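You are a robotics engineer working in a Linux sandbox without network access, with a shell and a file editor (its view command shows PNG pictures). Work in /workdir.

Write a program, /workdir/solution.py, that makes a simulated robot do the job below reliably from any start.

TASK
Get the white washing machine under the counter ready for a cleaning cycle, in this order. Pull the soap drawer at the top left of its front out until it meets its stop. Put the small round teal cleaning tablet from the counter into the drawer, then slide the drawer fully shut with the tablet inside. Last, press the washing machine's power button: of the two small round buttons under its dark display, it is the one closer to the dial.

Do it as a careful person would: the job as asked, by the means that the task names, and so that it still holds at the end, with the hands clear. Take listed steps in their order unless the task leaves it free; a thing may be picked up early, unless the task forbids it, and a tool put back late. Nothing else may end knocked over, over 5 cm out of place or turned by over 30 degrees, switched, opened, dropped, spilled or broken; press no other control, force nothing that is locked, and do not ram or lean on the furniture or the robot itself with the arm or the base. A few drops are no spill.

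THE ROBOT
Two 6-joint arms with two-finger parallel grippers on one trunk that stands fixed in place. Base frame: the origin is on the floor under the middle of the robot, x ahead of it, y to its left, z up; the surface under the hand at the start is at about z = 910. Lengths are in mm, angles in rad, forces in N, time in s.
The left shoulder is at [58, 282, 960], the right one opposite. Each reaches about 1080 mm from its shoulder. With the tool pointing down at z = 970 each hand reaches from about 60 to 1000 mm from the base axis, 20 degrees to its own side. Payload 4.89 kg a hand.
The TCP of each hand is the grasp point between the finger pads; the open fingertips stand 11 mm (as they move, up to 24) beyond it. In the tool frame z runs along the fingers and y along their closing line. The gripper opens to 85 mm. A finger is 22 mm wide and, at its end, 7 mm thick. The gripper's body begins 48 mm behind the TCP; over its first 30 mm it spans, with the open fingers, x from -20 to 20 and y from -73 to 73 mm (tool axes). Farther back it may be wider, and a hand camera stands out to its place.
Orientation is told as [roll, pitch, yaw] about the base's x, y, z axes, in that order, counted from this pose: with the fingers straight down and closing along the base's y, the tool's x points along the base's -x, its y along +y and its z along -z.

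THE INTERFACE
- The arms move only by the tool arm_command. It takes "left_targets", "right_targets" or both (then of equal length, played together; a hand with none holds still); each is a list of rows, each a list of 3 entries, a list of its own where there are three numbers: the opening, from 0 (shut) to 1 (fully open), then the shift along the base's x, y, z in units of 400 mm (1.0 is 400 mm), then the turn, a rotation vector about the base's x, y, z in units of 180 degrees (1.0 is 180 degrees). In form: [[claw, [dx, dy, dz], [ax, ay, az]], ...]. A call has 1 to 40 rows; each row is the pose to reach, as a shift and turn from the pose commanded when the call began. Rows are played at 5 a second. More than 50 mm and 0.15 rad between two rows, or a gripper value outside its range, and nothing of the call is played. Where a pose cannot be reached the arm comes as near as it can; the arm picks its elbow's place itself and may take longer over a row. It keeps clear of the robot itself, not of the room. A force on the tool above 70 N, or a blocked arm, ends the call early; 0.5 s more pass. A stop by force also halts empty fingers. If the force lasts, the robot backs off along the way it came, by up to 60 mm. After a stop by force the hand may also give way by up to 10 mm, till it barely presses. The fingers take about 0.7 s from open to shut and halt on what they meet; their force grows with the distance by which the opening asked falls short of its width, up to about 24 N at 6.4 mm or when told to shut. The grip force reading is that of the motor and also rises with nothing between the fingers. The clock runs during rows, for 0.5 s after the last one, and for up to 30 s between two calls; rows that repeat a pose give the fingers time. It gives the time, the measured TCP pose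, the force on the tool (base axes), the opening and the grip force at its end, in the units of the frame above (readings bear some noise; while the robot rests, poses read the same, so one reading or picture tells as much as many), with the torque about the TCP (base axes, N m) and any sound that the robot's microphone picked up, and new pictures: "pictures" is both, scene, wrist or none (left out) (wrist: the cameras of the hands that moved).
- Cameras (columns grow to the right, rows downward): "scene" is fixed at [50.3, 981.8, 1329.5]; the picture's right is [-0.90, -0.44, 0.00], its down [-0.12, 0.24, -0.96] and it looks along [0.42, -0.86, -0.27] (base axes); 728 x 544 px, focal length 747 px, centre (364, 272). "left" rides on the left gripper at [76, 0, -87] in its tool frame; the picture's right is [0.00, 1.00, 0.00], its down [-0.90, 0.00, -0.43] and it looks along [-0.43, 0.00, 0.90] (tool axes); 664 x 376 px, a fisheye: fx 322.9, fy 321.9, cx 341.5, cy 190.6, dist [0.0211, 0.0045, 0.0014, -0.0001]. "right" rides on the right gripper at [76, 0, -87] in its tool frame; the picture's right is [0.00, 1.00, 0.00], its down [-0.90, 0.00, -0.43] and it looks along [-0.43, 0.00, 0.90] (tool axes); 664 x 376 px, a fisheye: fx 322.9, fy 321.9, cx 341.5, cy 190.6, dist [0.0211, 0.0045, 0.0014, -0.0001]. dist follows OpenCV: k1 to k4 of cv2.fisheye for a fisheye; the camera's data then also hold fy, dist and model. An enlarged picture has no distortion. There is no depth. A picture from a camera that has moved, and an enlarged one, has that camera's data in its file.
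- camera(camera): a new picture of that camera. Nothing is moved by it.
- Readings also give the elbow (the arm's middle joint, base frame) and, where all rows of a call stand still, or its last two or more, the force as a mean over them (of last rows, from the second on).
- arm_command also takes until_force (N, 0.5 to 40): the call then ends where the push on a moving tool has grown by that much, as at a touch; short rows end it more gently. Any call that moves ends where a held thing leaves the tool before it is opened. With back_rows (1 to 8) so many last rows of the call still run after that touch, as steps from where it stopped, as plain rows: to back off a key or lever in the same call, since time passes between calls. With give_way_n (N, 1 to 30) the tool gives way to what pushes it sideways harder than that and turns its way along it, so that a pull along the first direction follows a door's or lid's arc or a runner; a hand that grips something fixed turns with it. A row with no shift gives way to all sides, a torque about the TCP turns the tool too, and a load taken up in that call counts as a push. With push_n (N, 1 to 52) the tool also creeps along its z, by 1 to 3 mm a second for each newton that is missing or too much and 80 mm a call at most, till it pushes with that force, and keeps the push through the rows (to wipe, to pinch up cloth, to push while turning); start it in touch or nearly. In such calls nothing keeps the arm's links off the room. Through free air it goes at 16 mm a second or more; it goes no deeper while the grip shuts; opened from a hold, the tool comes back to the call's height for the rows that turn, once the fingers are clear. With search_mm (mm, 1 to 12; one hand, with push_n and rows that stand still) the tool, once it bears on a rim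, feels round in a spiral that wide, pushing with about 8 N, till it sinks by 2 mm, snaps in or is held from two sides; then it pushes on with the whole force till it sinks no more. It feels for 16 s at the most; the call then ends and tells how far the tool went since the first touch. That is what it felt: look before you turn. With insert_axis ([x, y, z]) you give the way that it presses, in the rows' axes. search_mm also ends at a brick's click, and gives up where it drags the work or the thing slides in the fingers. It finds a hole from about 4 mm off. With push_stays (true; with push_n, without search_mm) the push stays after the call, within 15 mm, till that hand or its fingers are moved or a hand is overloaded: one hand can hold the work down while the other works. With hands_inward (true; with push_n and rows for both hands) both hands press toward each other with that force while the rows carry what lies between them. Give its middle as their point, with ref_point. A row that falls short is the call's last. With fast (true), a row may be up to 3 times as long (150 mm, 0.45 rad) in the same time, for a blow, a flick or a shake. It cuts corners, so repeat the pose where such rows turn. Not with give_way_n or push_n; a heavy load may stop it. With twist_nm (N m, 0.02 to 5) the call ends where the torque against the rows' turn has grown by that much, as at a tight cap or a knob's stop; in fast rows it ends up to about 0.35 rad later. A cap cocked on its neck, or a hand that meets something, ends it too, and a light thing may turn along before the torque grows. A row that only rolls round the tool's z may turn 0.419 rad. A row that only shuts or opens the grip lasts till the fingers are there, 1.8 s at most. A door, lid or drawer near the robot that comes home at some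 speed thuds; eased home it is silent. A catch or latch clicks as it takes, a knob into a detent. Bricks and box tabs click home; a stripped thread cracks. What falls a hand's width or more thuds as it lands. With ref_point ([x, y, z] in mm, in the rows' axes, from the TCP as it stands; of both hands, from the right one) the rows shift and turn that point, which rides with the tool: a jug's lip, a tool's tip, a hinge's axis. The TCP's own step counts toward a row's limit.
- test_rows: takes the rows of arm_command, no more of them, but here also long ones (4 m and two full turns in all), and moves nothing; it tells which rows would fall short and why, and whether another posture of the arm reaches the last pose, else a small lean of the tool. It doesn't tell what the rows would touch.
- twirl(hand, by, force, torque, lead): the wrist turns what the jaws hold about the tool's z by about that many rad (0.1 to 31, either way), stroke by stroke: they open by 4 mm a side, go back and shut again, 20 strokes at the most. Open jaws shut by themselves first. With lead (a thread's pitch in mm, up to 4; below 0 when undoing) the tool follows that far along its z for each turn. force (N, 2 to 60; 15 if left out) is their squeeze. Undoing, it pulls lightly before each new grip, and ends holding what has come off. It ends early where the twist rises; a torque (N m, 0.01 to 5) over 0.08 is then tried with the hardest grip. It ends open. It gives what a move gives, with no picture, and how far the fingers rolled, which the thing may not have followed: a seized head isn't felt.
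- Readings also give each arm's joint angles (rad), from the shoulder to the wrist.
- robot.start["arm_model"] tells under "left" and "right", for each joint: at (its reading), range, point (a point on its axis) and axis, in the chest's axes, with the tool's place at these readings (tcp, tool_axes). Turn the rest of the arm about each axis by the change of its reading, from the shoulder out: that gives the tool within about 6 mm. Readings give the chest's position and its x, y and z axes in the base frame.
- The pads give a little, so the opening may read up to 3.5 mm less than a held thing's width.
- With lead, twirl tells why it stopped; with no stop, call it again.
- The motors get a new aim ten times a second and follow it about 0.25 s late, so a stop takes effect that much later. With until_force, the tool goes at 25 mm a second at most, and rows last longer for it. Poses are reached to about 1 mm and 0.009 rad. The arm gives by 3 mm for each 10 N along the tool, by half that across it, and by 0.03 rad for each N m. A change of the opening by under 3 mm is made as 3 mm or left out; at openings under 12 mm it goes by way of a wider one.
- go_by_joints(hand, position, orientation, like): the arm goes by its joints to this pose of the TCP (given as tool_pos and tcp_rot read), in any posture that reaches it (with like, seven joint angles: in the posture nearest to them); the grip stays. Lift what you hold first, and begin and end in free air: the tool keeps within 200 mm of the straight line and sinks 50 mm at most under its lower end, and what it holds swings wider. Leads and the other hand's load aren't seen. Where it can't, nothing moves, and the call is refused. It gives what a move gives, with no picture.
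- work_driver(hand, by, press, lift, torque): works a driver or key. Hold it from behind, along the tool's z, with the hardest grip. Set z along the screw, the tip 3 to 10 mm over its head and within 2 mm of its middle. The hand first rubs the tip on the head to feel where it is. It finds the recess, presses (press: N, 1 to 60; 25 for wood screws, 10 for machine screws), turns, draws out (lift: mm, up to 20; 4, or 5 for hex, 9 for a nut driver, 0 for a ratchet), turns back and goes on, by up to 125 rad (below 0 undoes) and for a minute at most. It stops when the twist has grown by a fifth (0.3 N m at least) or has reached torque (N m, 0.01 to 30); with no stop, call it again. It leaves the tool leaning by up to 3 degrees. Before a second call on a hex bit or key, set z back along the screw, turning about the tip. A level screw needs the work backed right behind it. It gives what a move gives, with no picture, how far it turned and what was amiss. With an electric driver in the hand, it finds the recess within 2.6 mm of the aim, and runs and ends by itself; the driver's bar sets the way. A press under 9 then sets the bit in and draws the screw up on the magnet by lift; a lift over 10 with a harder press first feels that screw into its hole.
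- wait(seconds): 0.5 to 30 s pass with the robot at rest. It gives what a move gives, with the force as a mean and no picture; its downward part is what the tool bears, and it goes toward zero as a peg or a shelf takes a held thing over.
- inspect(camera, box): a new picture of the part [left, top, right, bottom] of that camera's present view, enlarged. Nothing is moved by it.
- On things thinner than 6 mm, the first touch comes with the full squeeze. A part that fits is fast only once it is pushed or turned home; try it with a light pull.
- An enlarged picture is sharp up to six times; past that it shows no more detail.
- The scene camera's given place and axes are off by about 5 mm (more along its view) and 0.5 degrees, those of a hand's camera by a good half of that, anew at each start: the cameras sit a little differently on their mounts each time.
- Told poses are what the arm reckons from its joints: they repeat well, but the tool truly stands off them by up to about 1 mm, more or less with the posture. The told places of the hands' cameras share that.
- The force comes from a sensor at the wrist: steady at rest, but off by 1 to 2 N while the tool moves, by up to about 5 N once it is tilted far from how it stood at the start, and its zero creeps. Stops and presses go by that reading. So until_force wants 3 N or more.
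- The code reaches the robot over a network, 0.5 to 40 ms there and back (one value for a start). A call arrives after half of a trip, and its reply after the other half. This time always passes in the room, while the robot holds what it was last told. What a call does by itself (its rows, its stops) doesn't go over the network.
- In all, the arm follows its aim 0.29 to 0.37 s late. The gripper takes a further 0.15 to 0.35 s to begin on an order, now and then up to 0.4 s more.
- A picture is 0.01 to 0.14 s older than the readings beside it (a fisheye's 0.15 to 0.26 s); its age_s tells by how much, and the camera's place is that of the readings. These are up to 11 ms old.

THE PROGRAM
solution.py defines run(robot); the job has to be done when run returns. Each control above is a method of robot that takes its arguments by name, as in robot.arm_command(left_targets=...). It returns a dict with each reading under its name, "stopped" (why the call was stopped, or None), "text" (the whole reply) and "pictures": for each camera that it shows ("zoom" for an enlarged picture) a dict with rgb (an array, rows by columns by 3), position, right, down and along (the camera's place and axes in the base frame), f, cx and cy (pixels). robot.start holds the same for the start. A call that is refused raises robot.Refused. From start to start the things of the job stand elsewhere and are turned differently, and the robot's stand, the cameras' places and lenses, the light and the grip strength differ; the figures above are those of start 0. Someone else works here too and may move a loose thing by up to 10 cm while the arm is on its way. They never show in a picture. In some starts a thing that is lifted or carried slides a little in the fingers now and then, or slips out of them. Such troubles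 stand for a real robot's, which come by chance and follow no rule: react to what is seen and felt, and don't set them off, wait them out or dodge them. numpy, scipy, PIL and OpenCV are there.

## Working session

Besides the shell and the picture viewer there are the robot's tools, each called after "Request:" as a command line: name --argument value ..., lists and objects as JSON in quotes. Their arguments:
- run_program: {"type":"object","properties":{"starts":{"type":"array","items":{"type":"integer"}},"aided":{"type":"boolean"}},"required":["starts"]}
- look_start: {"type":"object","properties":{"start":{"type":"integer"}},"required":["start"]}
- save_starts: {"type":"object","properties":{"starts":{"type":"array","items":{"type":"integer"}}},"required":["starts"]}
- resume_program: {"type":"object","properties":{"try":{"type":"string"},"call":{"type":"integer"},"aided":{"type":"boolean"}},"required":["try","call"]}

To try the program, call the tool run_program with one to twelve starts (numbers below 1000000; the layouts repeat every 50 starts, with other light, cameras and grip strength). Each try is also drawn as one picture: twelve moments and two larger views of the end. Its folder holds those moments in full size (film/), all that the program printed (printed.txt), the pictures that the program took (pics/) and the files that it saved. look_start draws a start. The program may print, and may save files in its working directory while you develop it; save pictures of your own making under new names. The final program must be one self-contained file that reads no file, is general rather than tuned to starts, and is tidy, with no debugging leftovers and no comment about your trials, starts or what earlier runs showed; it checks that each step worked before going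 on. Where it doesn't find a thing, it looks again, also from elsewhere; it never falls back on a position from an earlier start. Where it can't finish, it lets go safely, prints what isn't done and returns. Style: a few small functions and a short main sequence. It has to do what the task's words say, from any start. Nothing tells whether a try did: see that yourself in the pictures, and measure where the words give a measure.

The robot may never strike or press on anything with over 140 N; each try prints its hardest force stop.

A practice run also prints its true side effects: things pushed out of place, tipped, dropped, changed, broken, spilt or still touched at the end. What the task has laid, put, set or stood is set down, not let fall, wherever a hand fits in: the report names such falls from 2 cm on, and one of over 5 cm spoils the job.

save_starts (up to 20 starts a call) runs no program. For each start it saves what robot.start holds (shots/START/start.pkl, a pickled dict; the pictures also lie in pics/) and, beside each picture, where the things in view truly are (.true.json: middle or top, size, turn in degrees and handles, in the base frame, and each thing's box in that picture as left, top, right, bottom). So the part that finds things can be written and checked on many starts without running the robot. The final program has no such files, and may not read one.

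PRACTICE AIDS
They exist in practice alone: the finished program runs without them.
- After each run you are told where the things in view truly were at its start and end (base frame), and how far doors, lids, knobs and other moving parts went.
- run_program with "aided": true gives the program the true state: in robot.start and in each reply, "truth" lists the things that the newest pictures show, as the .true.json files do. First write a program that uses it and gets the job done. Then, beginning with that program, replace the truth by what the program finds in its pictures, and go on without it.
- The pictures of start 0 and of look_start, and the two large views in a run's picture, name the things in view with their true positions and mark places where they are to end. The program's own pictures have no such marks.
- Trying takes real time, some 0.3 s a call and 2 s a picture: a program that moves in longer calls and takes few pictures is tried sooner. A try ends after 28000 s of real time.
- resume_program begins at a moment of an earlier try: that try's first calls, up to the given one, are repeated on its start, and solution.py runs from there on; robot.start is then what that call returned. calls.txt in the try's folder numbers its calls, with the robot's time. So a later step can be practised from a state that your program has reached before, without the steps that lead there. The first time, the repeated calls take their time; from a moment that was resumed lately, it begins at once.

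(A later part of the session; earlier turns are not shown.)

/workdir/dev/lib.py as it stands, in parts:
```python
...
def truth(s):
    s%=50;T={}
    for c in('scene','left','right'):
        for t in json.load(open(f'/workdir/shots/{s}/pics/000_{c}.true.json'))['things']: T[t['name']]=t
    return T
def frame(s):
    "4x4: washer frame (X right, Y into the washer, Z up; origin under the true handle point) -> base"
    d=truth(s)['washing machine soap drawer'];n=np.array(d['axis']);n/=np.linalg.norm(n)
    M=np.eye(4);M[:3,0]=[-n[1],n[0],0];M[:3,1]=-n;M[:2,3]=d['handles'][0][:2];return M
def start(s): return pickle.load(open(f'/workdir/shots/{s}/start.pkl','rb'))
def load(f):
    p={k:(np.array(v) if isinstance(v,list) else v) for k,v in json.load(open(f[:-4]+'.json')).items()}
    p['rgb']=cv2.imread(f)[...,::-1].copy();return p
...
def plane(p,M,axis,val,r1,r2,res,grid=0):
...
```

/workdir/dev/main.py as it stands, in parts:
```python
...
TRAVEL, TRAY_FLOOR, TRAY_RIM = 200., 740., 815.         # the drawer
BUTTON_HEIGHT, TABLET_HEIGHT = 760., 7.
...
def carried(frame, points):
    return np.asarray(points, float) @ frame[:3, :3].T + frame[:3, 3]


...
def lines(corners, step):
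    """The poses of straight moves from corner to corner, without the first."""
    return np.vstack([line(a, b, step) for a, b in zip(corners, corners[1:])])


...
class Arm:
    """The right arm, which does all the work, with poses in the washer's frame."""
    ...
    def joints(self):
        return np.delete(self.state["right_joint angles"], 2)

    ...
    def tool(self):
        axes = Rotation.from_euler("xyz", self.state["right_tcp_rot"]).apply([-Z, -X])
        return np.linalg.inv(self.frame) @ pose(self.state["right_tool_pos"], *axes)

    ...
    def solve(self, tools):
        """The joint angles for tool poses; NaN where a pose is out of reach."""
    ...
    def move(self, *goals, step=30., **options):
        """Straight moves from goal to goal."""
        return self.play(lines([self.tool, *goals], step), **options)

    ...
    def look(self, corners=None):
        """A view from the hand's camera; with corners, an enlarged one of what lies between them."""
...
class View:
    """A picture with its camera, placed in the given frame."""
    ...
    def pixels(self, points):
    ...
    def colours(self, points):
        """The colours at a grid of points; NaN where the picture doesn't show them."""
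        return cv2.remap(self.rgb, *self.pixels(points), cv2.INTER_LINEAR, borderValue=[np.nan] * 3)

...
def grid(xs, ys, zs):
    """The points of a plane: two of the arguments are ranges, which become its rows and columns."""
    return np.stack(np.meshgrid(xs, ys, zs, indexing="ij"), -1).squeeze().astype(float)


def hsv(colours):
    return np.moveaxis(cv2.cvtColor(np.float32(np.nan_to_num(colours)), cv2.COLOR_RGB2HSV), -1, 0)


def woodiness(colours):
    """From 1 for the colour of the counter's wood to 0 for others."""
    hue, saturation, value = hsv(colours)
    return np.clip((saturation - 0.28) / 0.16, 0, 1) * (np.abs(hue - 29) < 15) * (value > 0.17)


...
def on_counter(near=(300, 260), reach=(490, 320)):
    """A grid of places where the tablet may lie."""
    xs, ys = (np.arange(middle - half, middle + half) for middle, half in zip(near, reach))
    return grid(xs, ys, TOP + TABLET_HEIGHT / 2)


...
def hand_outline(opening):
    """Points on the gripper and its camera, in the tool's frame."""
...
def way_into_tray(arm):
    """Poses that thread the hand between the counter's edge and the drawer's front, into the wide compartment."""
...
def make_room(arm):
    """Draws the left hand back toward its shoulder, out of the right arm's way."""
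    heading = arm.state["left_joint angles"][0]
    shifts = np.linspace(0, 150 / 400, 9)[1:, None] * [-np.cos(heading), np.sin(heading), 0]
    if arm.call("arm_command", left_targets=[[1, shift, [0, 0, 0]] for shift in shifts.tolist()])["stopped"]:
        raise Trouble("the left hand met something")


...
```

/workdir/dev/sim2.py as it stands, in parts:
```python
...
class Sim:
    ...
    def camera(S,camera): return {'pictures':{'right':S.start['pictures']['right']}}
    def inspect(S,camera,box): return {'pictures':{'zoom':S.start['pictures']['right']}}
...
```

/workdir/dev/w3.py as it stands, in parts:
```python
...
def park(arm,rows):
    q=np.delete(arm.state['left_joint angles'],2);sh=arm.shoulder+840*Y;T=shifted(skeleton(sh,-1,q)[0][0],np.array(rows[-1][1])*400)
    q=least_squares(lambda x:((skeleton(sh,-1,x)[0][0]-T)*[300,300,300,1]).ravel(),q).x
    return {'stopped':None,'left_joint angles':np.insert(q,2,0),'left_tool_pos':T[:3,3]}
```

View /workdir/runs/026_start505/film.png

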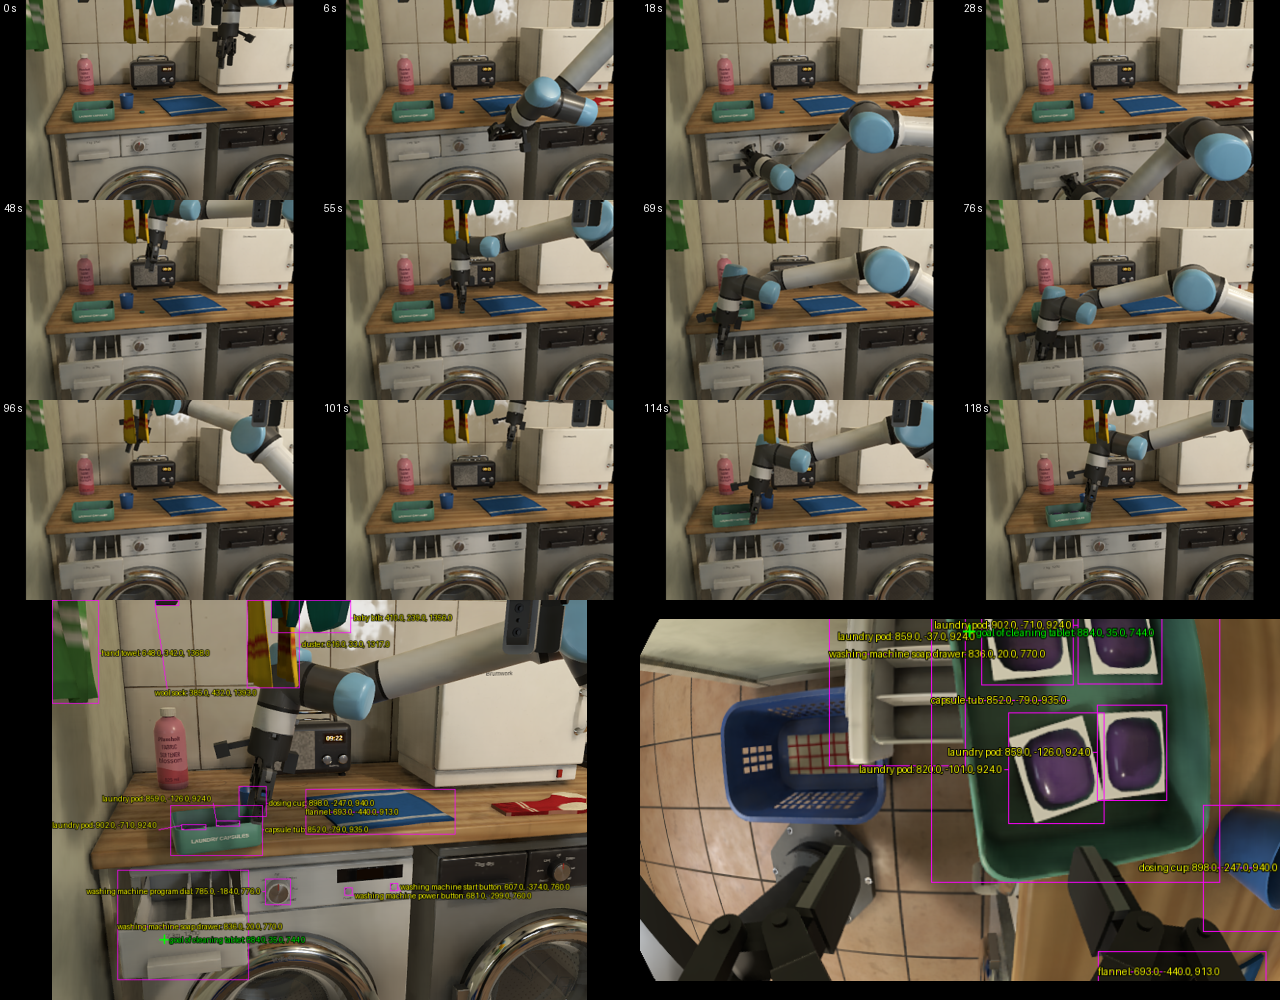

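```bash
cd /workdir/dev; cat lib.py | head -40; python3 - <<'E'
import cv2,numpy as np
d='/workdir/runs/026_start505/pics/'
ims=[cv2.imread(d+n+'_right.png') for n in ('050','052','054','069','071','074')]
cv2.imwrite('v.png',np.vstack([np.hstack(ims[i:i+2]) for i in (0,2,4)]))
E
```

```text
import pickle,json,numpy as np,cv2,os,glob
def truth(s):
    s%=50;T={}
    for c in('scene','left','right'):
        for t in json.load(open(f'/workdir/shots/{s}/pics/000_{c}.true.json'))['things']: T[t['name']]=t
    return T
def frame(s):
    "4x4: washer frame (X right, Y into the washer, Z up; origin under the true handle point) -> base"
    d=truth(s)['washing machine soap drawer'];n=np.array(d['axis']);n/=np.linalg.norm(n)
    M=np.eye(4);M[:3,0]=[-n[1],n[0],0];M[:3,1]=-n;M[:2,3]=d['handles'][0][:2];return M
def start(s): return pickle.load(open(f'/workdir/shots/{s}/start.pkl','rb'))
def load(f):
    p={k:(np.array(v) if isinstance(v,list) else v) for k,v in json.load(open(f[:-4]+'.json')).items()}
    p['rgb']=cv2.imread(f)[...,::-1].copy();return p
def project(p,P):
    d=np.asarray(P,float)-p['position'];x,y,z=d@p['right'],d@p['down'],d@p['along']
    if p.get('model')=='fisheye':
        r=np.hypot(x,y)+1e-9;t=np.arctan2(r,z);k=p['dist'];s=t*(1+k[0]*t**2+k[1]*t**4+k[2]*t**6+k[3]*t**8)/r
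    else: s=np.where(z>1,1/np.maximum(z,1),1e6)
    return np.stack([p['cx']+p['f']*x*s,p['cy']+p.get('fy',p['f'])*y*s],-1)
def ray(p,x,y):
    a,b=(x-p['cx'])/p['f'],(y-p['cy'])/p.get('fy',p['f'])
    if p.get('model')=='fisheye':
        r=np.hypot(a,b);t=r;k=p['dist']
        for _ in range(8): t=r/(1+k[0]*t**2+k[1]*t**4+k[2]*t**6+k[3]*t**8)
        a,b=a*np.tan(t)/r,b*np.tan(t)/r
    d=a*p['right']+b*p['down']+p['along'];return d/np.linalg.norm(d)
def plane(p,M,axis,val,r1,r2,res,grid=0):
    "axis 2: top view (X right, Y up); axis 1: front view (X right, Z up); axis 0: side view (Y right, Z up)"
    a=np.arange(r1[0],r1[1],res);b=np.arange(r2[1],r2[0],-res);A,B=np.meshgrid(a,b);C=np.full_like(A,val,dtype=float)
    P=np.stack({2:[A,B,C],1:[A,C,B],0:[C,A,B]}[axis],-1)@M[:3,:3].T+M[:3,3]
    uv=project(p,P).astype(np.float32)-0.5
    im=cv2.remap(p['rgb'][...,::-1].copy(),uv[...,0],uv[...,1],cv2.INTER_LINEAR)
    if grid:
        for v in range(int(np.ceil(r1[0]/grid))*grid,int(r1[1]),grid):
            x=int((v-r1[0])/res);im[::4,x]=(0,255,255);cv2.putText(im,str(v),(x+1,im.shape[0]-4),0,0.35,(0,255,255),1)
        for v in range(int(np.ceil(r2[0]/grid))*grid+grid,int(r2[1]),grid):
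            y=int((r2[1]-v)/res);im[y,::4]=(0,255,255);cv2.putText(im,str(v),(1,y-2),0,0.35,(0,255,255),1)
    return im
```

View /workdir/dev/v.png

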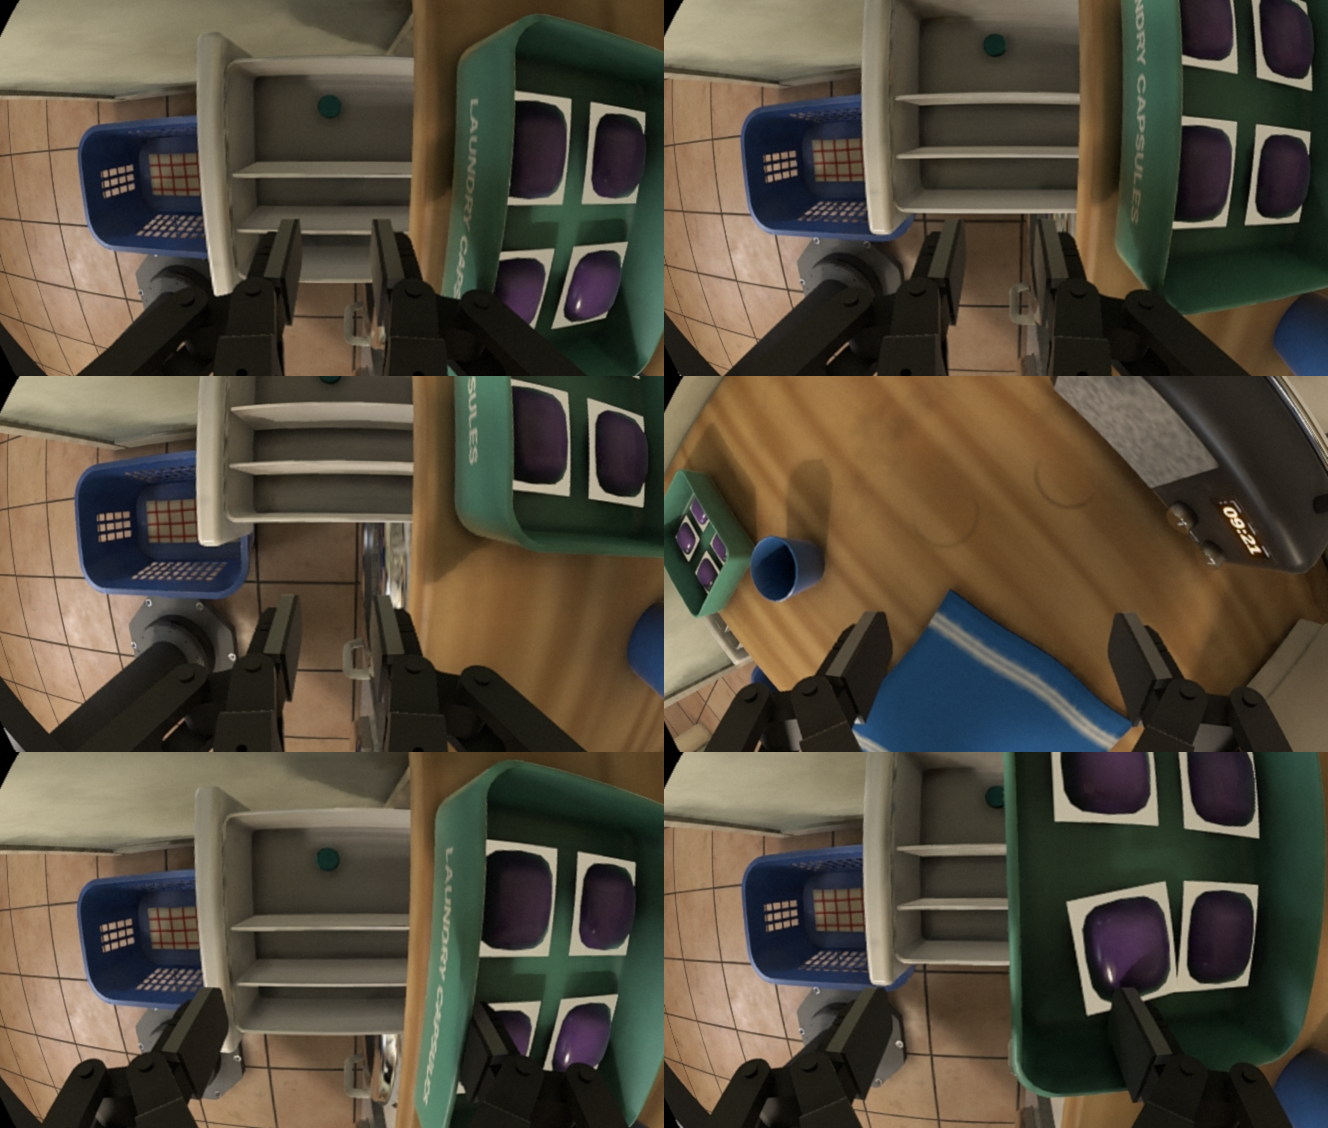

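```bash
cd /workdir/dev; export OMP_NUM_THREADS=1 OPENBLAS_NUM_THREADS=1; cat > y4.py <<'E'
from main import *;import lib,glob
np.set_printoptions(suppress=True,precision=2,linewidth=150)
for s in range(50):
    T=lib.truth(s);F=np.linalg.inv(lib.frame(s));o=[s]
    for k in ('capsule tub','dosing cup','cleaning tablet'):
        o.append(carried(F,T[k].get('middle',T[k].get('top')))[:2].round().tolist() if k in T else None)
    if o[1] or o[2]: print(*o,end=' | ')
print()
print([T for s in range(50) for k,T in lib.truth(s).items() if k=='capsule tub'][0])
for s,p in ((501,[858,-80]),(501,[864,-76]),(504,[938,-89]),(504,[942,-87]),(519,[874,-96]),(519,[878,-94]),(515,[875,-92]),(505,[852,-79])):
    print(s,carried(np.linalg.inv(lib.frame(s)),[*p,935]).round())
F=lib.frame(505)
for n in ('050','052','071'):
    v=View(lib.load(f'../runs/026_start505/pics/{n}_right.png'),F)
    wood=v.rgb[woodiness(v.rgb)>0.9];bal=[1,0.75,0.47]/np.median(wood,0)
    c=carried(np.linalg.inv(F),[885,48,744]);P=grid(c[0]+np.arange(-30,31.),c[1]+np.arange(-30,31.),743.5)
    col=v.colours(P);h,s_,val=hsv(col*bal);print(n,len(wood),np.median(wood,0),bal,'rgb',col[24:37,24:37].mean((0,1))*255,'hue',np.percentile(h[24:37,24:37],[10,50,90]),'sat',np.median(s_[24:37,24:37]),'ring',h[30,:8].round(),s_[30,:8])
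E
python3 y4.py
```

```text
Traceback (most recent call last):
  File "/workdir/dev/y4.py", line 6, in <module>
    o.append(carried(F,T[k].get('middle',T[k].get('top')))[:2].round().tolist() if k in T else None)
             ~~~~~~~^^^^^^^^^^^^^^^^^^^^^^^^^^^^^^^^^^^^^^
  File "/workdir/dev/main.py", line 82, in carried
    return np.asarray(points, float) @ frame[:3, :3].T + frame[:3, 3]
           ~~~~~~~~~~~~~~~~~~~~~~~~~~^~~~~~~~~~~~~~~~~
ValueError: matmul: Input operand 0 does not have enough dimensions (has 0, gufunc core with signature (n?,k),(k,m?)->(n?,m?) requires 1)
```

```bash
cd /workdir/dev; export OMP_NUM_THREADS=1 OPENBLAS_NUM_THREADS=1; python3 -c "
import lib
print([T for s in range(50) for k,T in lib.truth(s).items() if k=='capsule tub'][0])"; sed -i "s/T\[k\].get('middle',T\[k\].get('top'))/[v for v in T[k].values() if isinstance(v,list) and len(v)==3][0]/; /^print(\[T for/d" y4.py; python3 y4.py
```

```text
{'name': 'capsule tub', 'centre': [892.0, -169.0, 935.0], 'size': [160.0, 120.0, 50.0], 'yaw': -135.0, 'tilt': 0, 'foot_top_z': [910.0, 960.0], 'box': [401, 307, 486, 402]}
0 None [150.0, 313.0] [241.0, 332.0] | 1 None [150.0, 140.0] [244.0, 105.0] | 4 None [151.0, 153.0] [262.0, 49.0] | 5 None [150.0, 137.0] [206.0, 51.0] | 10 None [184.0, 228.0] [188.0, -10.0] | 12 None [150.0, 335.0] [316.0, 312.0] | 15 None [150.0, 161.0] [192.0, 39.0] | 16 [49.0, 128.0] [190.0, 228.0] None | 19 None [150.0, 164.0] [226.0, 107.0] | 23 [11.0, 216.0] [150.0, 315.0] [208.0, 317.0] | 25 None [150.0, 308.0] [256.0, 10.0] | 26 [64.0, 128.0] [204.0, 228.0] [245.0, 33.0] | 31 None [150.0, 366.0] [176.0, 301.0] | 32 None [151.0, 312.0] [118.0, 71.0] | 41 None [150.0, 148.0] [226.0, 78.0] | 46 None [150.0, 146.0] [218.0, 168.0] | 
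501 [ 10.  41. 935.]
501 [  3.  42. 935.]
504 [ 10.  54. 935.]
504 [  6.  55. 935.]
519 [ 10.  64. 935.]
519 [  6.  65. 935.]
515 [  6.  62. 935.]
505 [ 64. -14. 935.]
050 26202 [0.35 0.26 0.17] [2.9  2.85 2.79] rgb [18.09 37.84 31.1 ] hue [139.58 159.11 161.37] sat 0.551134 ring [44. 43. 41. 41. 40. 40. 42. 42.] [0.29 0.3  0.31 0.3  0.29 0.29 0.3  0.3 ]
052 27955 [0.38 0.29 0.18] [2.6  2.58 2.55] rgb [15.88 34.11 27.42] hue [132.38 158.96 160.93] sat 0.5599039 ring [43. 41. 41. 43. 46. 42. 40. 40.] [0.28 0.29 0.3  0.3  0.31 0.28 0.29 0.29]
071 23086 [0.44 0.33 0.22] [2.3  2.25 2.18] rgb [19.26 38.89 31.76] hue [132.55 156.93 159.1 ] sat 0.5361142 ring [42. 41. 40. 41. 43. 43. 42. 42.] [0.31 0.31 0.31 0.31 0.31 0.31 0.31 0.29]
```

```bash
cd /workdir/dev; export OMP_NUM_THREADS=1 OPENBLAS_NUM_THREADS=1; cat > y5.py <<'E'
from main import *;import lib,w3
np.set_printoptions(suppress=True,precision=2,linewidth=170)
class R:
    class Refused(Exception): pass
    def __init__(S,s): S.start=lib.start(s)
    def arm_command(S,left_targets): return w3.park(S.arm,left_targets)
def mk(s):
    r=R(s);arm=r.arm=Arm(r);arm.frame=lib.frame(s);make_room(arm);return arm
def caps(arm,J):
    heading, lift, elbow, bend, lean, roll = np.atleast_2d(J).T[..., None]
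    ahead = np.cos(heading) * X + np.sin(heading) * Y;inward = np.cross(Z, ahead)
    rs=lambda a:np.sin(a) * ahead + np.cos(a) * Z
    knee = arm.shoulder + 425 * rs(lift);cuff = knee + 392 * rs(lift + elbow) + 134 * inward
    link = rs(lift + elbow - bend + np.pi / 2);z = np.sin(lean) * rs(lift + elbow - bend + np.pi) + np.cos(lean) * inward
    wrist=cuff+100*link
    rods={'fore':(knee+7*inward,cuff-127*inward,38),'w1':(cuff-147*inward,cuff-7*inward,40),'w2':(cuff-10*link,wrist+10*link,40),'w3':(wrist-20*z,wrist+140*z,40)}
    return {k:(carried(np.linalg.inv(arm.frame),np.linspace(a,b,25,axis=1)),r) for k,(a,b,r) in rods.items()}
def sd(P,lo,hi):
    o=np.maximum(lo-P,P-hi);return np.linalg.norm(np.maximum(o,0),axis=-1)+np.minimum(o.max(-1),0)
if __name__=='__main__':
    st={}
    for s in range(50):
        arm=mk(s);st.setdefault(tuple((carried(np.linalg.inv(arm.frame),arm.shoulder)[:2]/5).round()*5),[]).append(s)
    for k,v in st.items(): print(np.array(k),v)
    for s,ty in ((1,41),(4,54),(19,64),(15,61),(5,37),(46,46)):
        arm=mk(s);w=way_into_tray(arm);P=lines(w,6);J=arm.solve(P);lo,hi=np.array([-70,ty-60,910]),np.array([90,ty+60,960])
        print(s,'lean',round(np.degrees(np.arccos(-w[0][2,2]))),'elbow',J[-1,2].round(2),{k:float((sd(c,lo,hi)-r).min().round()) for k,(c,r) in caps(arm,J).items()},
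          'hand',min(sd(carried(T,hand_outline(28)),lo,hi).min() for T in P).round(),'w1',caps(arm,J)['w1'][0][-1,[0,-1]].round().tolist())
E
python3 y5.py
```

```text
[ 815. -285.] [0, 1, 2, 3, 6, 7, 8, 9, 10, 12, 13, 15, 16, 18, 19, 23, 25, 26, 28, 31, 32, 33, 35, 36, 41, 42, 43, 44, 45, 46, 47, 49]
[ 865. -335.] [4, 5, 11, 14, 22, 27, 29, 37]
[ 865. -385.] [17]
[ 915. -330.] [20]
[ 915. -285.] [21, 39, 48]
[ 865. -280.] [24, 34]
[ 915. -385.] [30]
[ 915. -335.] [38]
[ 700. -400.] [40]
1 lean 14 elbow 0.98 {'fore': 23.0, 'w1': 11.0, 'w2': 30.0, 'w3': 22.0} hand 3.0 w1 [[157.0, 15.0, 975.0], [102.0, -113.0, 975.0]]
4 lean 14 elbow 0.57 {'fore': 26.0, 'w1': 19.0, 'w2': 41.0, 'w3': 35.0} hand 16.0 w1 [[160.0, 11.0, 975.0], [101.0, -116.0, 975.0]]
19 lean 14 elbow 0.98 {'fore': 24.0, 'w1': 19.0, 'w2': 50.0, 'w3': 45.0} hand 25.0 w1 [[157.0, 15.0, 975.0], [102.0, -113.0, 975.0]]
15 lean 14 elbow 0.98 {'fore': 23.0, 'w1': 18.0, 'w2': 48.0, 'w3': 42.0} hand 22.0 w1 [[157.0, 15.0, 975.0], [102.0, -113.0, 975.0]]
5 lean 14 elbow 0.57 {'fore': 26.0, 'w1': 12.0, 'w2': 27.0, 'w3': 18.0} hand 0.0 w1 [[160.0, 11.0, 975.0], [101.0, -116.0, 975.0]]
46 lean 14 elbow 0.98 {'fore': 23.0, 'w1': 12.0, 'w2': 34.0, 'w3': 27.0} hand 8.0 w1 [[157.0, 15.0, 975.0], [102.0, -113.0, 975.0]]
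```

```bash
cd /workdir/dev; python3 - <<'E'
import cv2,numpy as np,glob
d='/workdir/runs/026_start505/film/'
ims=[cv2.imread(d+n) for n in ('05_55s.png','06_69s.png','07_76s.png','08_96s.png')]
print(ims[0].shape)
c=[cv2.resize(i[170:470,80:400],None,fx=2,fy=2,interpolation=cv2.INTER_CUBIC) for i in ims]
cv2.imwrite('v.png',np.vstack([np.hstack(c[:2]),np.hstack(c[2:])]))
E
```

```text
(400, 640, 3)
```

View /workdir/dev/v.png

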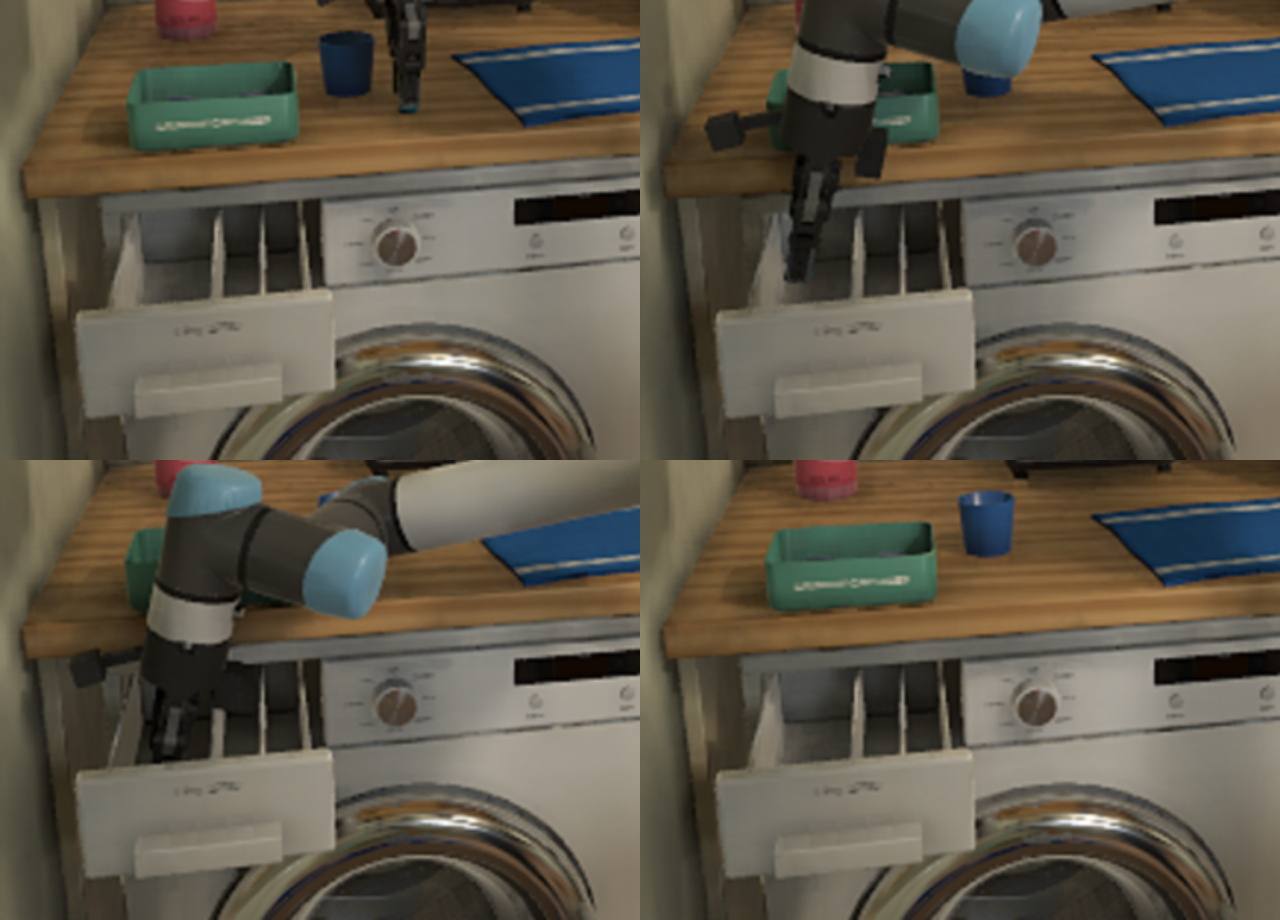

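```bash
cd /workdir/dev; python3 - <<'E'
import lib,numpy as np,glob,os
from main import carried
for s in (1,4,5,15,19,41,46):
    p=lib.start(s)['pictures']['scene'];print(s,carried(np.linalg.inv(lib.frame(s)),p['position']).round())
for s in (501,504,515,519): print(s,[os.path.basename(f)[:-4] for f in sorted(glob.glob(f'/workdir/runs/026_start{s}/film/*'))],[l.split()[1] for l in open(f'/workdir/runs/026_start{s}/calls.txt')][28:42])
E
```

```text
1 [1120. -170. 1186.]
4 [1075. -199. 1243.]
5 [-147. -943. 1183.]
15 [1110. -240. 1243.]
19 [1353. -305. 1417.]
41 [  44. -968. 1177.]
46 [1106. -249. 1148.]
501 ['00_0s', '01_6s', '02_18s', '03_26s', '04_38s', '05_53s', '06_61s', '07_80s', '08_86s', '09_97s', '10_110s', '11_112s'] ['58.0', '61.0', '68.6', '69.4', '71.0', '80.1', '81.0', '81.0', '86.1', '87.2', '97.0', '98.1', '101.9', '101.9']
504 ['00_0s', '01_6s', '02_17s', '03_27s', '04_39s', '05_55s', '06_60s', '07_83s', '08_88s', '09_99s', '10_112s', '11_114s'] ['58.9', '60.2', '63.3', '70.9', '71.8', '73.5', '82.6', '83.5', '83.6', '88.0', '89.1', '99.0', '100.1', '104.0']
515 ['00_0s', '01_11s', '02_26s', '03_38s', '04_53s', '05_70s', '06_86s', '07_102s', '08_117s', '09_128s', '10_156s', '11_172s'] ['56.6', '59.2', '59.2', '61.0', '61.0', '70.3', '70.3', '75.2', '78.6', '86.2', '89.0', '91.5', '91.5', '93.3']
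519 ['00_0s', '01_6s', '02_17s', '03_27s', '04_39s', '05_55s', '06_60s', '07_82s', '08_88s', '09_99s', '10_113s', '11_115s'] ['58.8', '60.0', '63.1', '70.6', '71.5', '73.2', '82.3', '83.2', '83.2', '88.4', '89.5', '99.3', '100.4', '104.2']
```

```bash
cd /workdir/dev; python3 - <<'E'
import lib
F=lib.frame(19)
open('/workdir/solution.py','w').write(open('main.py').read()+f'''

def run(robot):
    arm = Arm(robot); arm.frame = np.array({F.tolist()}); arm.opening = 0.
    way = way_into_tray(arm)
    arm.move(way[3], way[2]); arm.look()
    for k in (5, 6, 7, 8, 9):
        if k < 9: arm.move(*way[3:k + 1], step=8)
        else: arm.move(*way[3:9], step=8); arm.move(*way[9:], step=3, until_force=5)
        print(k, arm.tool[:3, 3].round(1), arm.joints.tolist())
        if k >= 8:
            v = View(robot.camera(camera="scene")["pictures"]["scene"], arm.frame) if k == 8 else v
            u, w = v.pixels(np.array([100, 0, 960.]))
            robot.inspect(camera="scene", box=[int(u - 100), int(w - 75), int(u + 100), int(w + 75)])
        arm.move(*way[min(k, 8):1:-1], step=10); arm.move(way[2]); arm.look()
''')
E
```

```text
(no output)
```

Request:
resume_program --try "026_start519" --call 31

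```text
start 519: the program ran to its end; ended at 125 s after 26 calls; force stops 0; side effects: cleaning tablet is still touched; picture: runs/027_start519/film.png
truly, at the start (base frame, mm): washing machine soap drawer middle [907.0, -121.0, 770.0], slid to 0.0 (shut 0.0, open 200.0); cleaning tablet middle [752.0, -279.0, 913.0], turned -157.0 degrees; washing machine power button middle [611.0, -300.0, 760.0], slid to -0.0 (shut 0.0, open 2.0); flannel middle [622.0, -440.0, 913.0], its own corners [[598.0, -251.0, 913.0], [438.0, -457.0, 913.0], [644.0, -621.0, 913.0], [803.0, -415.0, 913.0]], 100% lying open; dosing cup middle [846.0, -266.0, 940.0], turned -135.0 degrees; washing machine start button middle [536.0, -374.0, 760.0], slid to -0.0 (shut 0.0, open 2.0); radio volume knob middle [876.0, -624.0, 966.0], turned to 0.0 degrees (shut 0.0, open 270.0); baby bib middle [340.0, 239.0, 1356.0], its own corners [[279.0, 278.0, 1318.0], [376.0, 185.0, 1310.0], [410.0, 195.0, 1343.0], [299.0, 303.0, 1333.0]], 25% lying open; washing machine program dial middle [715.0, -184.0, 776.0], turned to 0.0 degrees (shut 0.0, open 315.0); laundry pod middle [869.0, -141.0, 924.0], turned -135.0 degrees; tumble dryer water tank middle [429.0, -559.0, 768.0], slid to 0.0 (shut 0.0, open 200.0); laundry pod middle [830.0, -102.0, 924.0], turned -135.0 degrees; radio middle [949.0, -624.0, 1006.0], turned -135.0 degrees; capsule tub middle [874.0, -96.0, 935.0], turned -135.0 degrees; towel warmer door middle [415.0, -798.0, 1109.0], turned to 0.0 degrees (shut 0.0, open 110.0)
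truly, at the end (base frame, mm): washing machine soap drawer middle [766.0, 20.0, 770.0], slid to 199.3 (shut 0.0, open 200.0); cleaning tablet middle [778.0, 0.0, 924.0], turned 179.0 degrees; washing machine power button middle [611.0, -300.0, 760.0], slid to -0.0 (shut 0.0, open 2.0); laundry pod middle [832.0, -100.0, 924.0], turned -136.0 degrees; laundry pod middle [883.0, -51.0, 924.0], turned -136.0 degrees; capsule tub middle [877.0, -95.0, 935.0], turned -136.0 degrees; laundry pod middle [871.0, -139.0, 924.0], turned -136.0 degrees; laundry pod middle [921.0, -91.0, 924.0], turned -136.0 degrees; washing machine program dial middle [715.0, -184.0, 776.0], turned to 0.0 degrees (shut 0.0, open 315.0); dosing cup middle [846.0, -266.0, 940.0], turned -135.0 degrees; baby bib middle [340.0, 239.0, 1356.0], its own corners [[279.0, 278.0, 1318.0], [376.0, 185.0, 1310.0], [410.0, 195.0, 1343.0], [299.0, 303.0, 1333.0]], 25% lying open; duster middle [545.0, 33.0, 1317.0], its own corners [[462.0, 93.0, 1228.0], [592.0, -39.0, 1233.0], [629.0, -15.0, 1221.0], [489.0, 103.0, 1228.0]], 18% lying open
truly, parts that move: washing machine soap drawer slides from 0 (shut) to 200 (open) mm: 0 at the start, 0 to 200 on the way, 199.3 at the end; washing machine power button slides from 0 (shut) to 2 (open) mm: -0 at the start, -0 to -0 on the way, -0 at the end; washing machine start button slides from 0 (shut) to 2 (open) mm: -0 at the start, -0 to -0 on the way, -0 at the end; radio volume knob turns from 0 (shut) to 270 (open) degrees: 0 at the start, 0 to 0 on the way, 0 at the end; washing machine program dial turns from 0 (shut) to 315 (open) degrees: 0 at the start, 0 to 0 on the way, 0 at the end; tumble dryer water tank slides from 0 (shut) to 200 (open) mm: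 0 at the start, 0 to 0 on the way, 0 at the end; towel warmer door turns from 0 (shut) to 110 (open) degrees: 0 at the start, 0 to 0 on the way, 0 at the end; washing machine door turns from 0 (shut) to 130 (open) degrees: 0 at the start, 0 to 0 on the way, 0 at the end
5 [ -42.1 -106.3  816.2] [0.403, 0.984, 1.025, 2.238, 1.482, 2.77]
6 [ -43.6 -103.2  805.7] [0.4, 1.004, 1.018, 2.25, 1.482, 2.768]
7 [-44.9 -96.9 796.2] [0.391, 1.019, 1.011, 2.258, 1.468, 2.759]
8 [-45.7 -90.4 789.1] [0.387, 1.037, 0.997, 2.258, 1.478, 2.752]
9 [-48.2 -81.  769. ] [0.377, 1.072, 0.986, 2.286, 1.471, 2.744]
```

```bash
cd /workdir/dev; cp main.py ../solution.py; export OMP_NUM_THREADS=1; cat > y6.py <<'E'
from y5 import *;import glob
d='/workdir/runs/027_start519/pics/';fs=sorted(glob.glob(d+'*right.png'));print([f[-13:] for f in sorted(glob.glob(d+'*.png'))])
F=lib.frame(19);ref=None
for f in fs[-6:]:
    v=View(lib.load(f),F);g=np.nan_to_num(v.colours(grid(np.arange(-50,60,.5),np.arange(15,75,.5),935.)).mean(-1))
    if ref is None: ref=g
    print(f[-13:],np.array(cv2.phaseCorrelate(np.float64(ref),np.float64(g),cv2.createHanningWindow(g.shape[::-1],cv2.CV_64F))[0])[::-1]/2)
arm=mk(19);z=sorted(glob.glob(d+'*zoom.png'))[-1];p=lib.load(z);v=View(p,F);im=p['rgb'][...,::-1].copy()
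for k,(c,r) in caps(arm,[0.377, 1.072, 0.986, 2.286, 1.471, 2.744]).items():
    for q in c[0][[0,12,-1]]:
        u,w=v.pixels(q);cv2.circle(im,(int(u),int(w)),int(r*p['f']/np.linalg.norm(q-v.eye)),(0,0,255),1)
cv2.imwrite('v.png',im)
E
python3 y6.py
```

```text
['042_right.png', '047_right.png', '053_right.png', '059_right.png', '062_scene.png', '/063_zoom.png', '067_right.png', '/071_zoom.png', '075_right.png']
042_right.png [ 0.25 -0.  ]
047_right.png [ 0.17 -0.95]
053_right.png [ 0.04 -0.84]
059_right.png [ 0.1  -0.68]
067_right.png [ 0.12 -0.74]
075_right.png [-2.58  0.06]
```

View /workdir/dev/v.png

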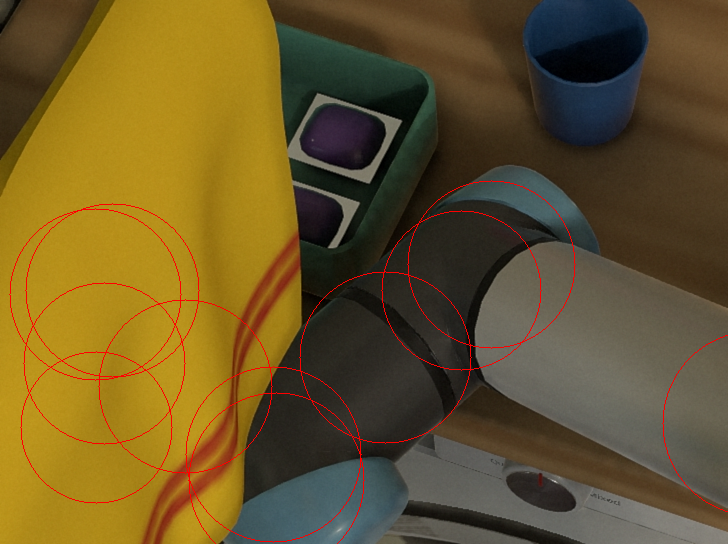

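```bash
cd /workdir/dev; python3 - <<'E'
import lib,cv2,numpy as np
print(lib.truth(0)['washing machine soap drawer'])
F=lib.frame(19);p=lib.load('../runs/027_start519/pics/042_right.png')
q=lib.load('../runs/026_start505/pics/052_right.png')
ims=[lib.plane(a,M,2,z,(-130,130),(-210,-10),.6,20) for z in (820,805) for a,M in ((p,F),(q,lib.frame(5)))]
im=np.vstack([np.hstack(ims[:2]),np.hstack(ims[2:])]);cv2.imwrite('v.png',cv2.convertScaleAbs(im,alpha=1.3))
E
```

```text
{'name': 'washing machine soap drawer', 'centre': [907.0, -121.0, 770.0], 'handles': [[836.0, -44.0, 751.0]], 'moves': 'slides', 'axis': [-0.71, 0.71, 0.0], 'now': 0.0, 'shut_open': [0.0, 200.0]}
```

View /workdir/dev/v.png

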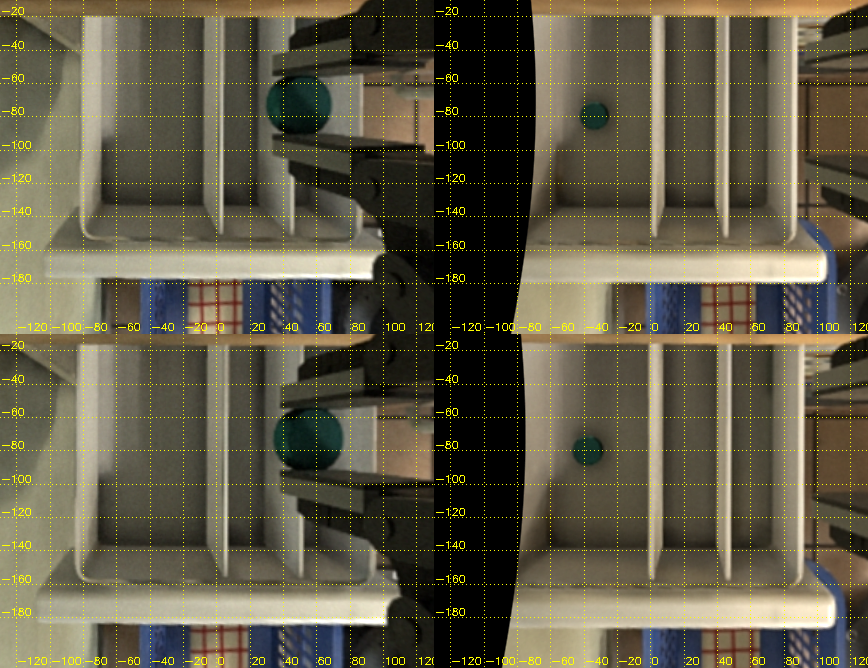

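```bash
cd /workdir/dev; export OMP_NUM_THREADS=1 OPENBLAS_NUM_THREADS=1; cat > y7.py <<'E'
from main import *;import lib,glob,re,json,pickle
np.set_printoptions(suppress=True,precision=2,linewidth=170)
tray = grid(np.arange(-100, 110.), np.arange(-175, 20.), TRAY_FLOOR + TABLET_HEIGHT / 2)
D=[];C=[]
for d in sorted(glob.glob('../runs/0*_start*')):
    if int(d[8:11])<10: continue
    s=int(re.search(r'start(\d+)',d)[1]);F=lib.frame(s);Fi=np.linalg.inv(F)
    for f in sorted(glob.glob(d+'/pics/*_right.png')):
        j=json.load(open(f[:-4]+'.json'));e=carried(Fi,j['position']);a=Fi[:3,:3]@j['along']
        if -100<e[1]<-50 and e[0]<120 and 980<e[2]<1100 and a[2]<-.9 and abs(np.dot(j['right'],F[:3,1]))>.95: D.append((f,s))
        elif e[1]>-60 and a[2]<-.6 and e[2]>990 and not f.endswith('000_right.png'): C.append((f,s))
pickle.dump((D,C),open('pics.pkl','wb'));print(len(D),len(C))
def probe(v,P,bal):
    col=v.colours(P);h,s,val=hsv(col*bal);g=(h>100)&(h<215)&(s>.22);apart=np.hypot(*np.mgrid[-26:27,-26:27]);disc,ring=apart<8,np.abs(apart-23)<3
    fit=fftconvolve(g*1.,disc/disc.sum(),'same')*fftconvolve(1.*(~g&(val>0)),ring/ring.sum(),'same');k=np.unravel_index(fit.argmax(),fit.shape)
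    m=np.linalg.norm(P-P[k],axis=-1)<8
    return fit.max(),P[k][:2],np.median(h[m]),np.median(s[m])
o=[]
for f,s in D:
    v=View(lib.load(f),lib.frame(s));wood=v.rgb[woodiness(v.rgb)>0.9];b1=[1,0.75,0.47]/np.median(wood,0) if len(wood)>2000 else 1
    b2=1/np.nanmedian(v.colours(tray),(0,1))
    p,q=probe(v,tray,b1),probe(v,tray,b2)
    o.append(f"{s}:{p[0]:.1f} {p[2]:.0f}/{q[2]:.0f}")
print(' | '.join(o))
E
python3 y7.py
```

```text
55 296
0:0.0 27/231 | 50:1.0 171/185 | 100:1.0 173/189 | 214:1.0 170/183 | 222:1.0 169/186 | 223:1.0 175/187 | 231:1.0 175/189 | 290:1.0 174/188 | 238:1.0 174/187 | 261:1.0 173/186 | 280:1.0 178/189 | 293:1.0 170/182 | 317:1.0 173/187 | 321:1.0 169/183 | 330:1.0 175/191 | 340:1.0 171/190 | 374:1.0 176/188 | 316:1.0 174/186 | 336:1.0 168/186 | 339:1.0 173/186 | 346:1.0 172/187 | 371:1.0 167/185 | 388:1.0 172/187 | 410:1.0 174/188 | 406:1.0 175/188 | 408:1.0 174/187 | 412:1.0 173/187 | 418:1.0 173/188 | 420:1.0 170/186 | 433:1.0 170/188 | 434:1.0 171/189 | 448:1.0 172/185 | 501:1.0 167/185 | 502:1.0 173/186 | 503:1.0 170/187 | 504:1.0 168/186 | 505:1.0 159/184 | 505:1.0 159/184 | 505:0.3 104/177 | 505:1.0 158/183 | 505:0.7 138/181 | 505:0.7 122/160 | 507:1.0 175/189 | 509:1.0 175/189 | 513:1.0 180/190 | 515:1.0 171/183 | 519:1.0 174/186 | 525:1.0 175/188 | 526:1.0 173/184 | 519:0.6 169/180 | 519:0.6 168/181 | 519:0.6 170/181 | 519:0.6 169/180 | 519:0.6 169/181 | 519:0.6 169/180
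```

```bash
cd /workdir/dev; export OMP_NUM_THREADS=1 OPENBLAS_NUM_THREADS=1; cat > y8.py <<'E'
from main import *;import lib,pickle,multiprocessing as mp
np.set_printoptions(suppress=True,precision=2,linewidth=170)
D,C=pickle.load(open('pics.pkl','rb'));P=on_counter()
def one(a):
    f,s=a;v=View(lib.load(f),lib.frame(s));wood=v.rgb[woodiness(v.rgb)>0.9];bal=[1,0.75,0.47]/np.median(wood,0) if len(wood)>2000 else 1
    h,sa,val=hsv(v.colours(P)*bal);g=(h>110)&(h<200)&(sa>.22);apart=np.hypot(*np.mgrid[-26:27,-26:27]);disc,ring=apart<8,np.abs(apart-23)<3
    fit=fftconvolve(g*1.,disc/disc.sum(),'same')*fftconvolve(1.*(~g&(val>0)),ring/ring.sum(),'same');o=[]
    while fit.max()>.55:
        k=np.unravel_index(fit.argmax(),fit.shape);r=np.linalg.norm(P-P[k],axis=-1);m=(r<8)&g
        o.append((f[8:20]+f[-14:-10],round(float(fit.max()),2),P[k][:2].tolist(),round(float(np.median(h[m]))),round(float(np.median(sa[m])),2)));fit[r<40]=0
    return o
with mp.Pool() as p: out=sum(p.map(one,C),[])
H=np.array([o[3] for o in out]);print(len(out),np.histogram(H,range(110,205,5)))
for o in out:
    if not 168<=o[3]<=186: print(*o)
E
timeout 550 python3 y8.py | cut -c1-200 | head -70
```

```text
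1871 (array([  0,   7,  37,  73, 103, 149, 206, 326, 397, 199,  95,  36, 142, 101,   0,   0,   0,   0]), array([110, 115, 120, 125, 130, 135, 140, 145, 150, 155, 160, 165, 170, 175, 180, 185, 190, 195
010_start0/p/020 0.77 [-47.0, 269.0] 156 0.37
010_start0/p/020 0.72 [-5.0, 238.0] 156 0.38
010_start0/p/020 0.67 [-3.0, 184.0] 138 0.36
010_start0/p/020 0.67 [-41.0, 209.0] 142 0.36
010_start0/p/020 0.65 [-45.0, 143.0] 150 0.4
010_start0/p/020 0.65 [21.0, 138.0] 150 0.41
010_start0/p/020 0.61 [23.0, 269.0] 150 0.35
010_start0/p/020 0.59 [78.0, 254.0] 147 0.33
010_start0/p/020 0.59 [-149.0, 262.0] 159 0.37
010_start0/p/020 0.57 [-147.0, 143.0] 153 0.37
010_start0/p/020 0.56 [78.0, 163.0] 150 0.32
011_start50//021 0.77 [-50.0, 272.0] 156 0.37
011_start50//021 0.72 [-6.0, 241.0] 155 0.39
011_start50//021 0.72 [-6.0, 187.0] 137 0.36
011_start50//021 0.67 [-47.0, 146.0] 149 0.38
011_start50//021 0.65 [17.0, 142.0] 150 0.4
011_start50//021 0.64 [-42.0, 213.0] 143 0.36
011_start50//021 0.62 [23.0, 272.0] 148 0.34
011_start50//021 0.59 [77.0, 255.0] 148 0.33
011_start50//021 0.59 [-148.0, 267.0] 157 0.37
011_start50//021 0.58 [-148.0, 148.0] 149 0.37
011_start50//021 0.55 [76.0, 166.0] 149 0.32
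011_start50//031 1.0 [241.0, 335.0] 167 0.57
011_start50//035 0.96 [296.0, 344.0] 166 0.6
015_start100/020 0.82 [59.0, 148.0] 146 0.36
015_start100/020 0.78 [80.0, 216.0] 137 0.31
015_start100/020 0.77 [81.0, 256.0] 142 0.33
015_start100/020 0.74 [-28.0, 149.0] 144 0.37
015_start100/020 0.74 [9.0, 266.0] 151 0.34
015_start100/020 0.71 [9.0, 187.0] 122 0.25
015_start100/020 0.67 [18.0, 148.0] 142 0.38
015_start100/020 0.6 [-84.0, 149.0] 147 0.43
015_start100/020 0.59 [-31.0, 270.0] 152 0.37
015_start100/022 0.78 [82.0, 240.0] 146 0.32
015_start100/022 0.78 [7.0, 253.0] 149 0.34
015_start100/022 0.72 [81.0, 178.0] 144 0.31
015_start100/022 0.7 [9.0, 183.0] 126 0.26
015_start100/022 0.68 [47.0, 260.0] 134 0.27
015_start100/022 0.6 [-104.0, 133.0] 146 0.4
015_start100/022 0.6 [60.0, 138.0] 145 0.37
015_start100/030 1.0 [241.0, 336.0] 166 0.54
015_start100/037 0.79 [67.0, 149.0] 142 0.38
015_start100/037 0.77 [81.0, 221.0] 141 0.31
015_start100/037 0.75 [-28.0, 149.0] 147 0.36
015_start100/037 0.74 [6.0, 267.0] 153 0.34
015_start100/037 0.73 [10.0, 186.0] 124 0.24
015_start100/037 0.65 [27.0, 149.0] 144 0.37
015_start100/037 0.65 [81.0, 261.0] 144 0.33
015_start100/037 0.6 [-82.0, 150.0] 145 0.41
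015_start100/037 0.6 [-34.0, 270.0] 150 0.36
015_start100/037 0.58 [11.0, 226.0] 148 0.33
015_start100/040 0.73 [-24.0, 172.0] 155 0.34
015_start100/040 0.71 [11.0, 245.0] 147 0.34
015_start100/040 0.7 [75.0, 162.0] 152 0.33
015_start100/040 0.66 [91.0, 199.0] 138 0.34
015_start100/040 0.64 [87.0, 245.0] 137 0.37
015_start100/040 0.61 [13.0, 205.0] 139 0.3
015_start100/040 0.61 [36.0, 172.0] 155 0.35
015_start100/040 0.6 [87.0, 304.0] 152 0.38
015_start100/040 0.6 [-74.0, 304.0] 160 0.38
015_start100/042 0.7 [11.0, 251.0] 151 0.38
015_start100/042 0.64 [90.0, 247.0] 144 0.45
015_start100/042 0.63 [-53.0, 163.0] 152 0.32
015_start100/042 0.61 [77.0, 163.0] 157 0.34
015_start100/042 0.59 [102.0, 340.0] 157 0.38
015_start100/042 0.58 [48.0, 194.0] 162 0.33
015_start100/042 0.56 [-20.0, 194.0] 159 0.35
015_start100/047 1.0 [65.0, 13.0] 166 0.52
015_start100/047 0.73 [53.0, 165.0] 157 0.33Traceback (most recent call last):
  File "/workdir/dev/y8.py", line 15, in <module>
    if not 168<=o[3]<=186: print(*o)
                           ~~~~~^^^^
BrokenPipeError: [Errno 32] Broken pipe
```

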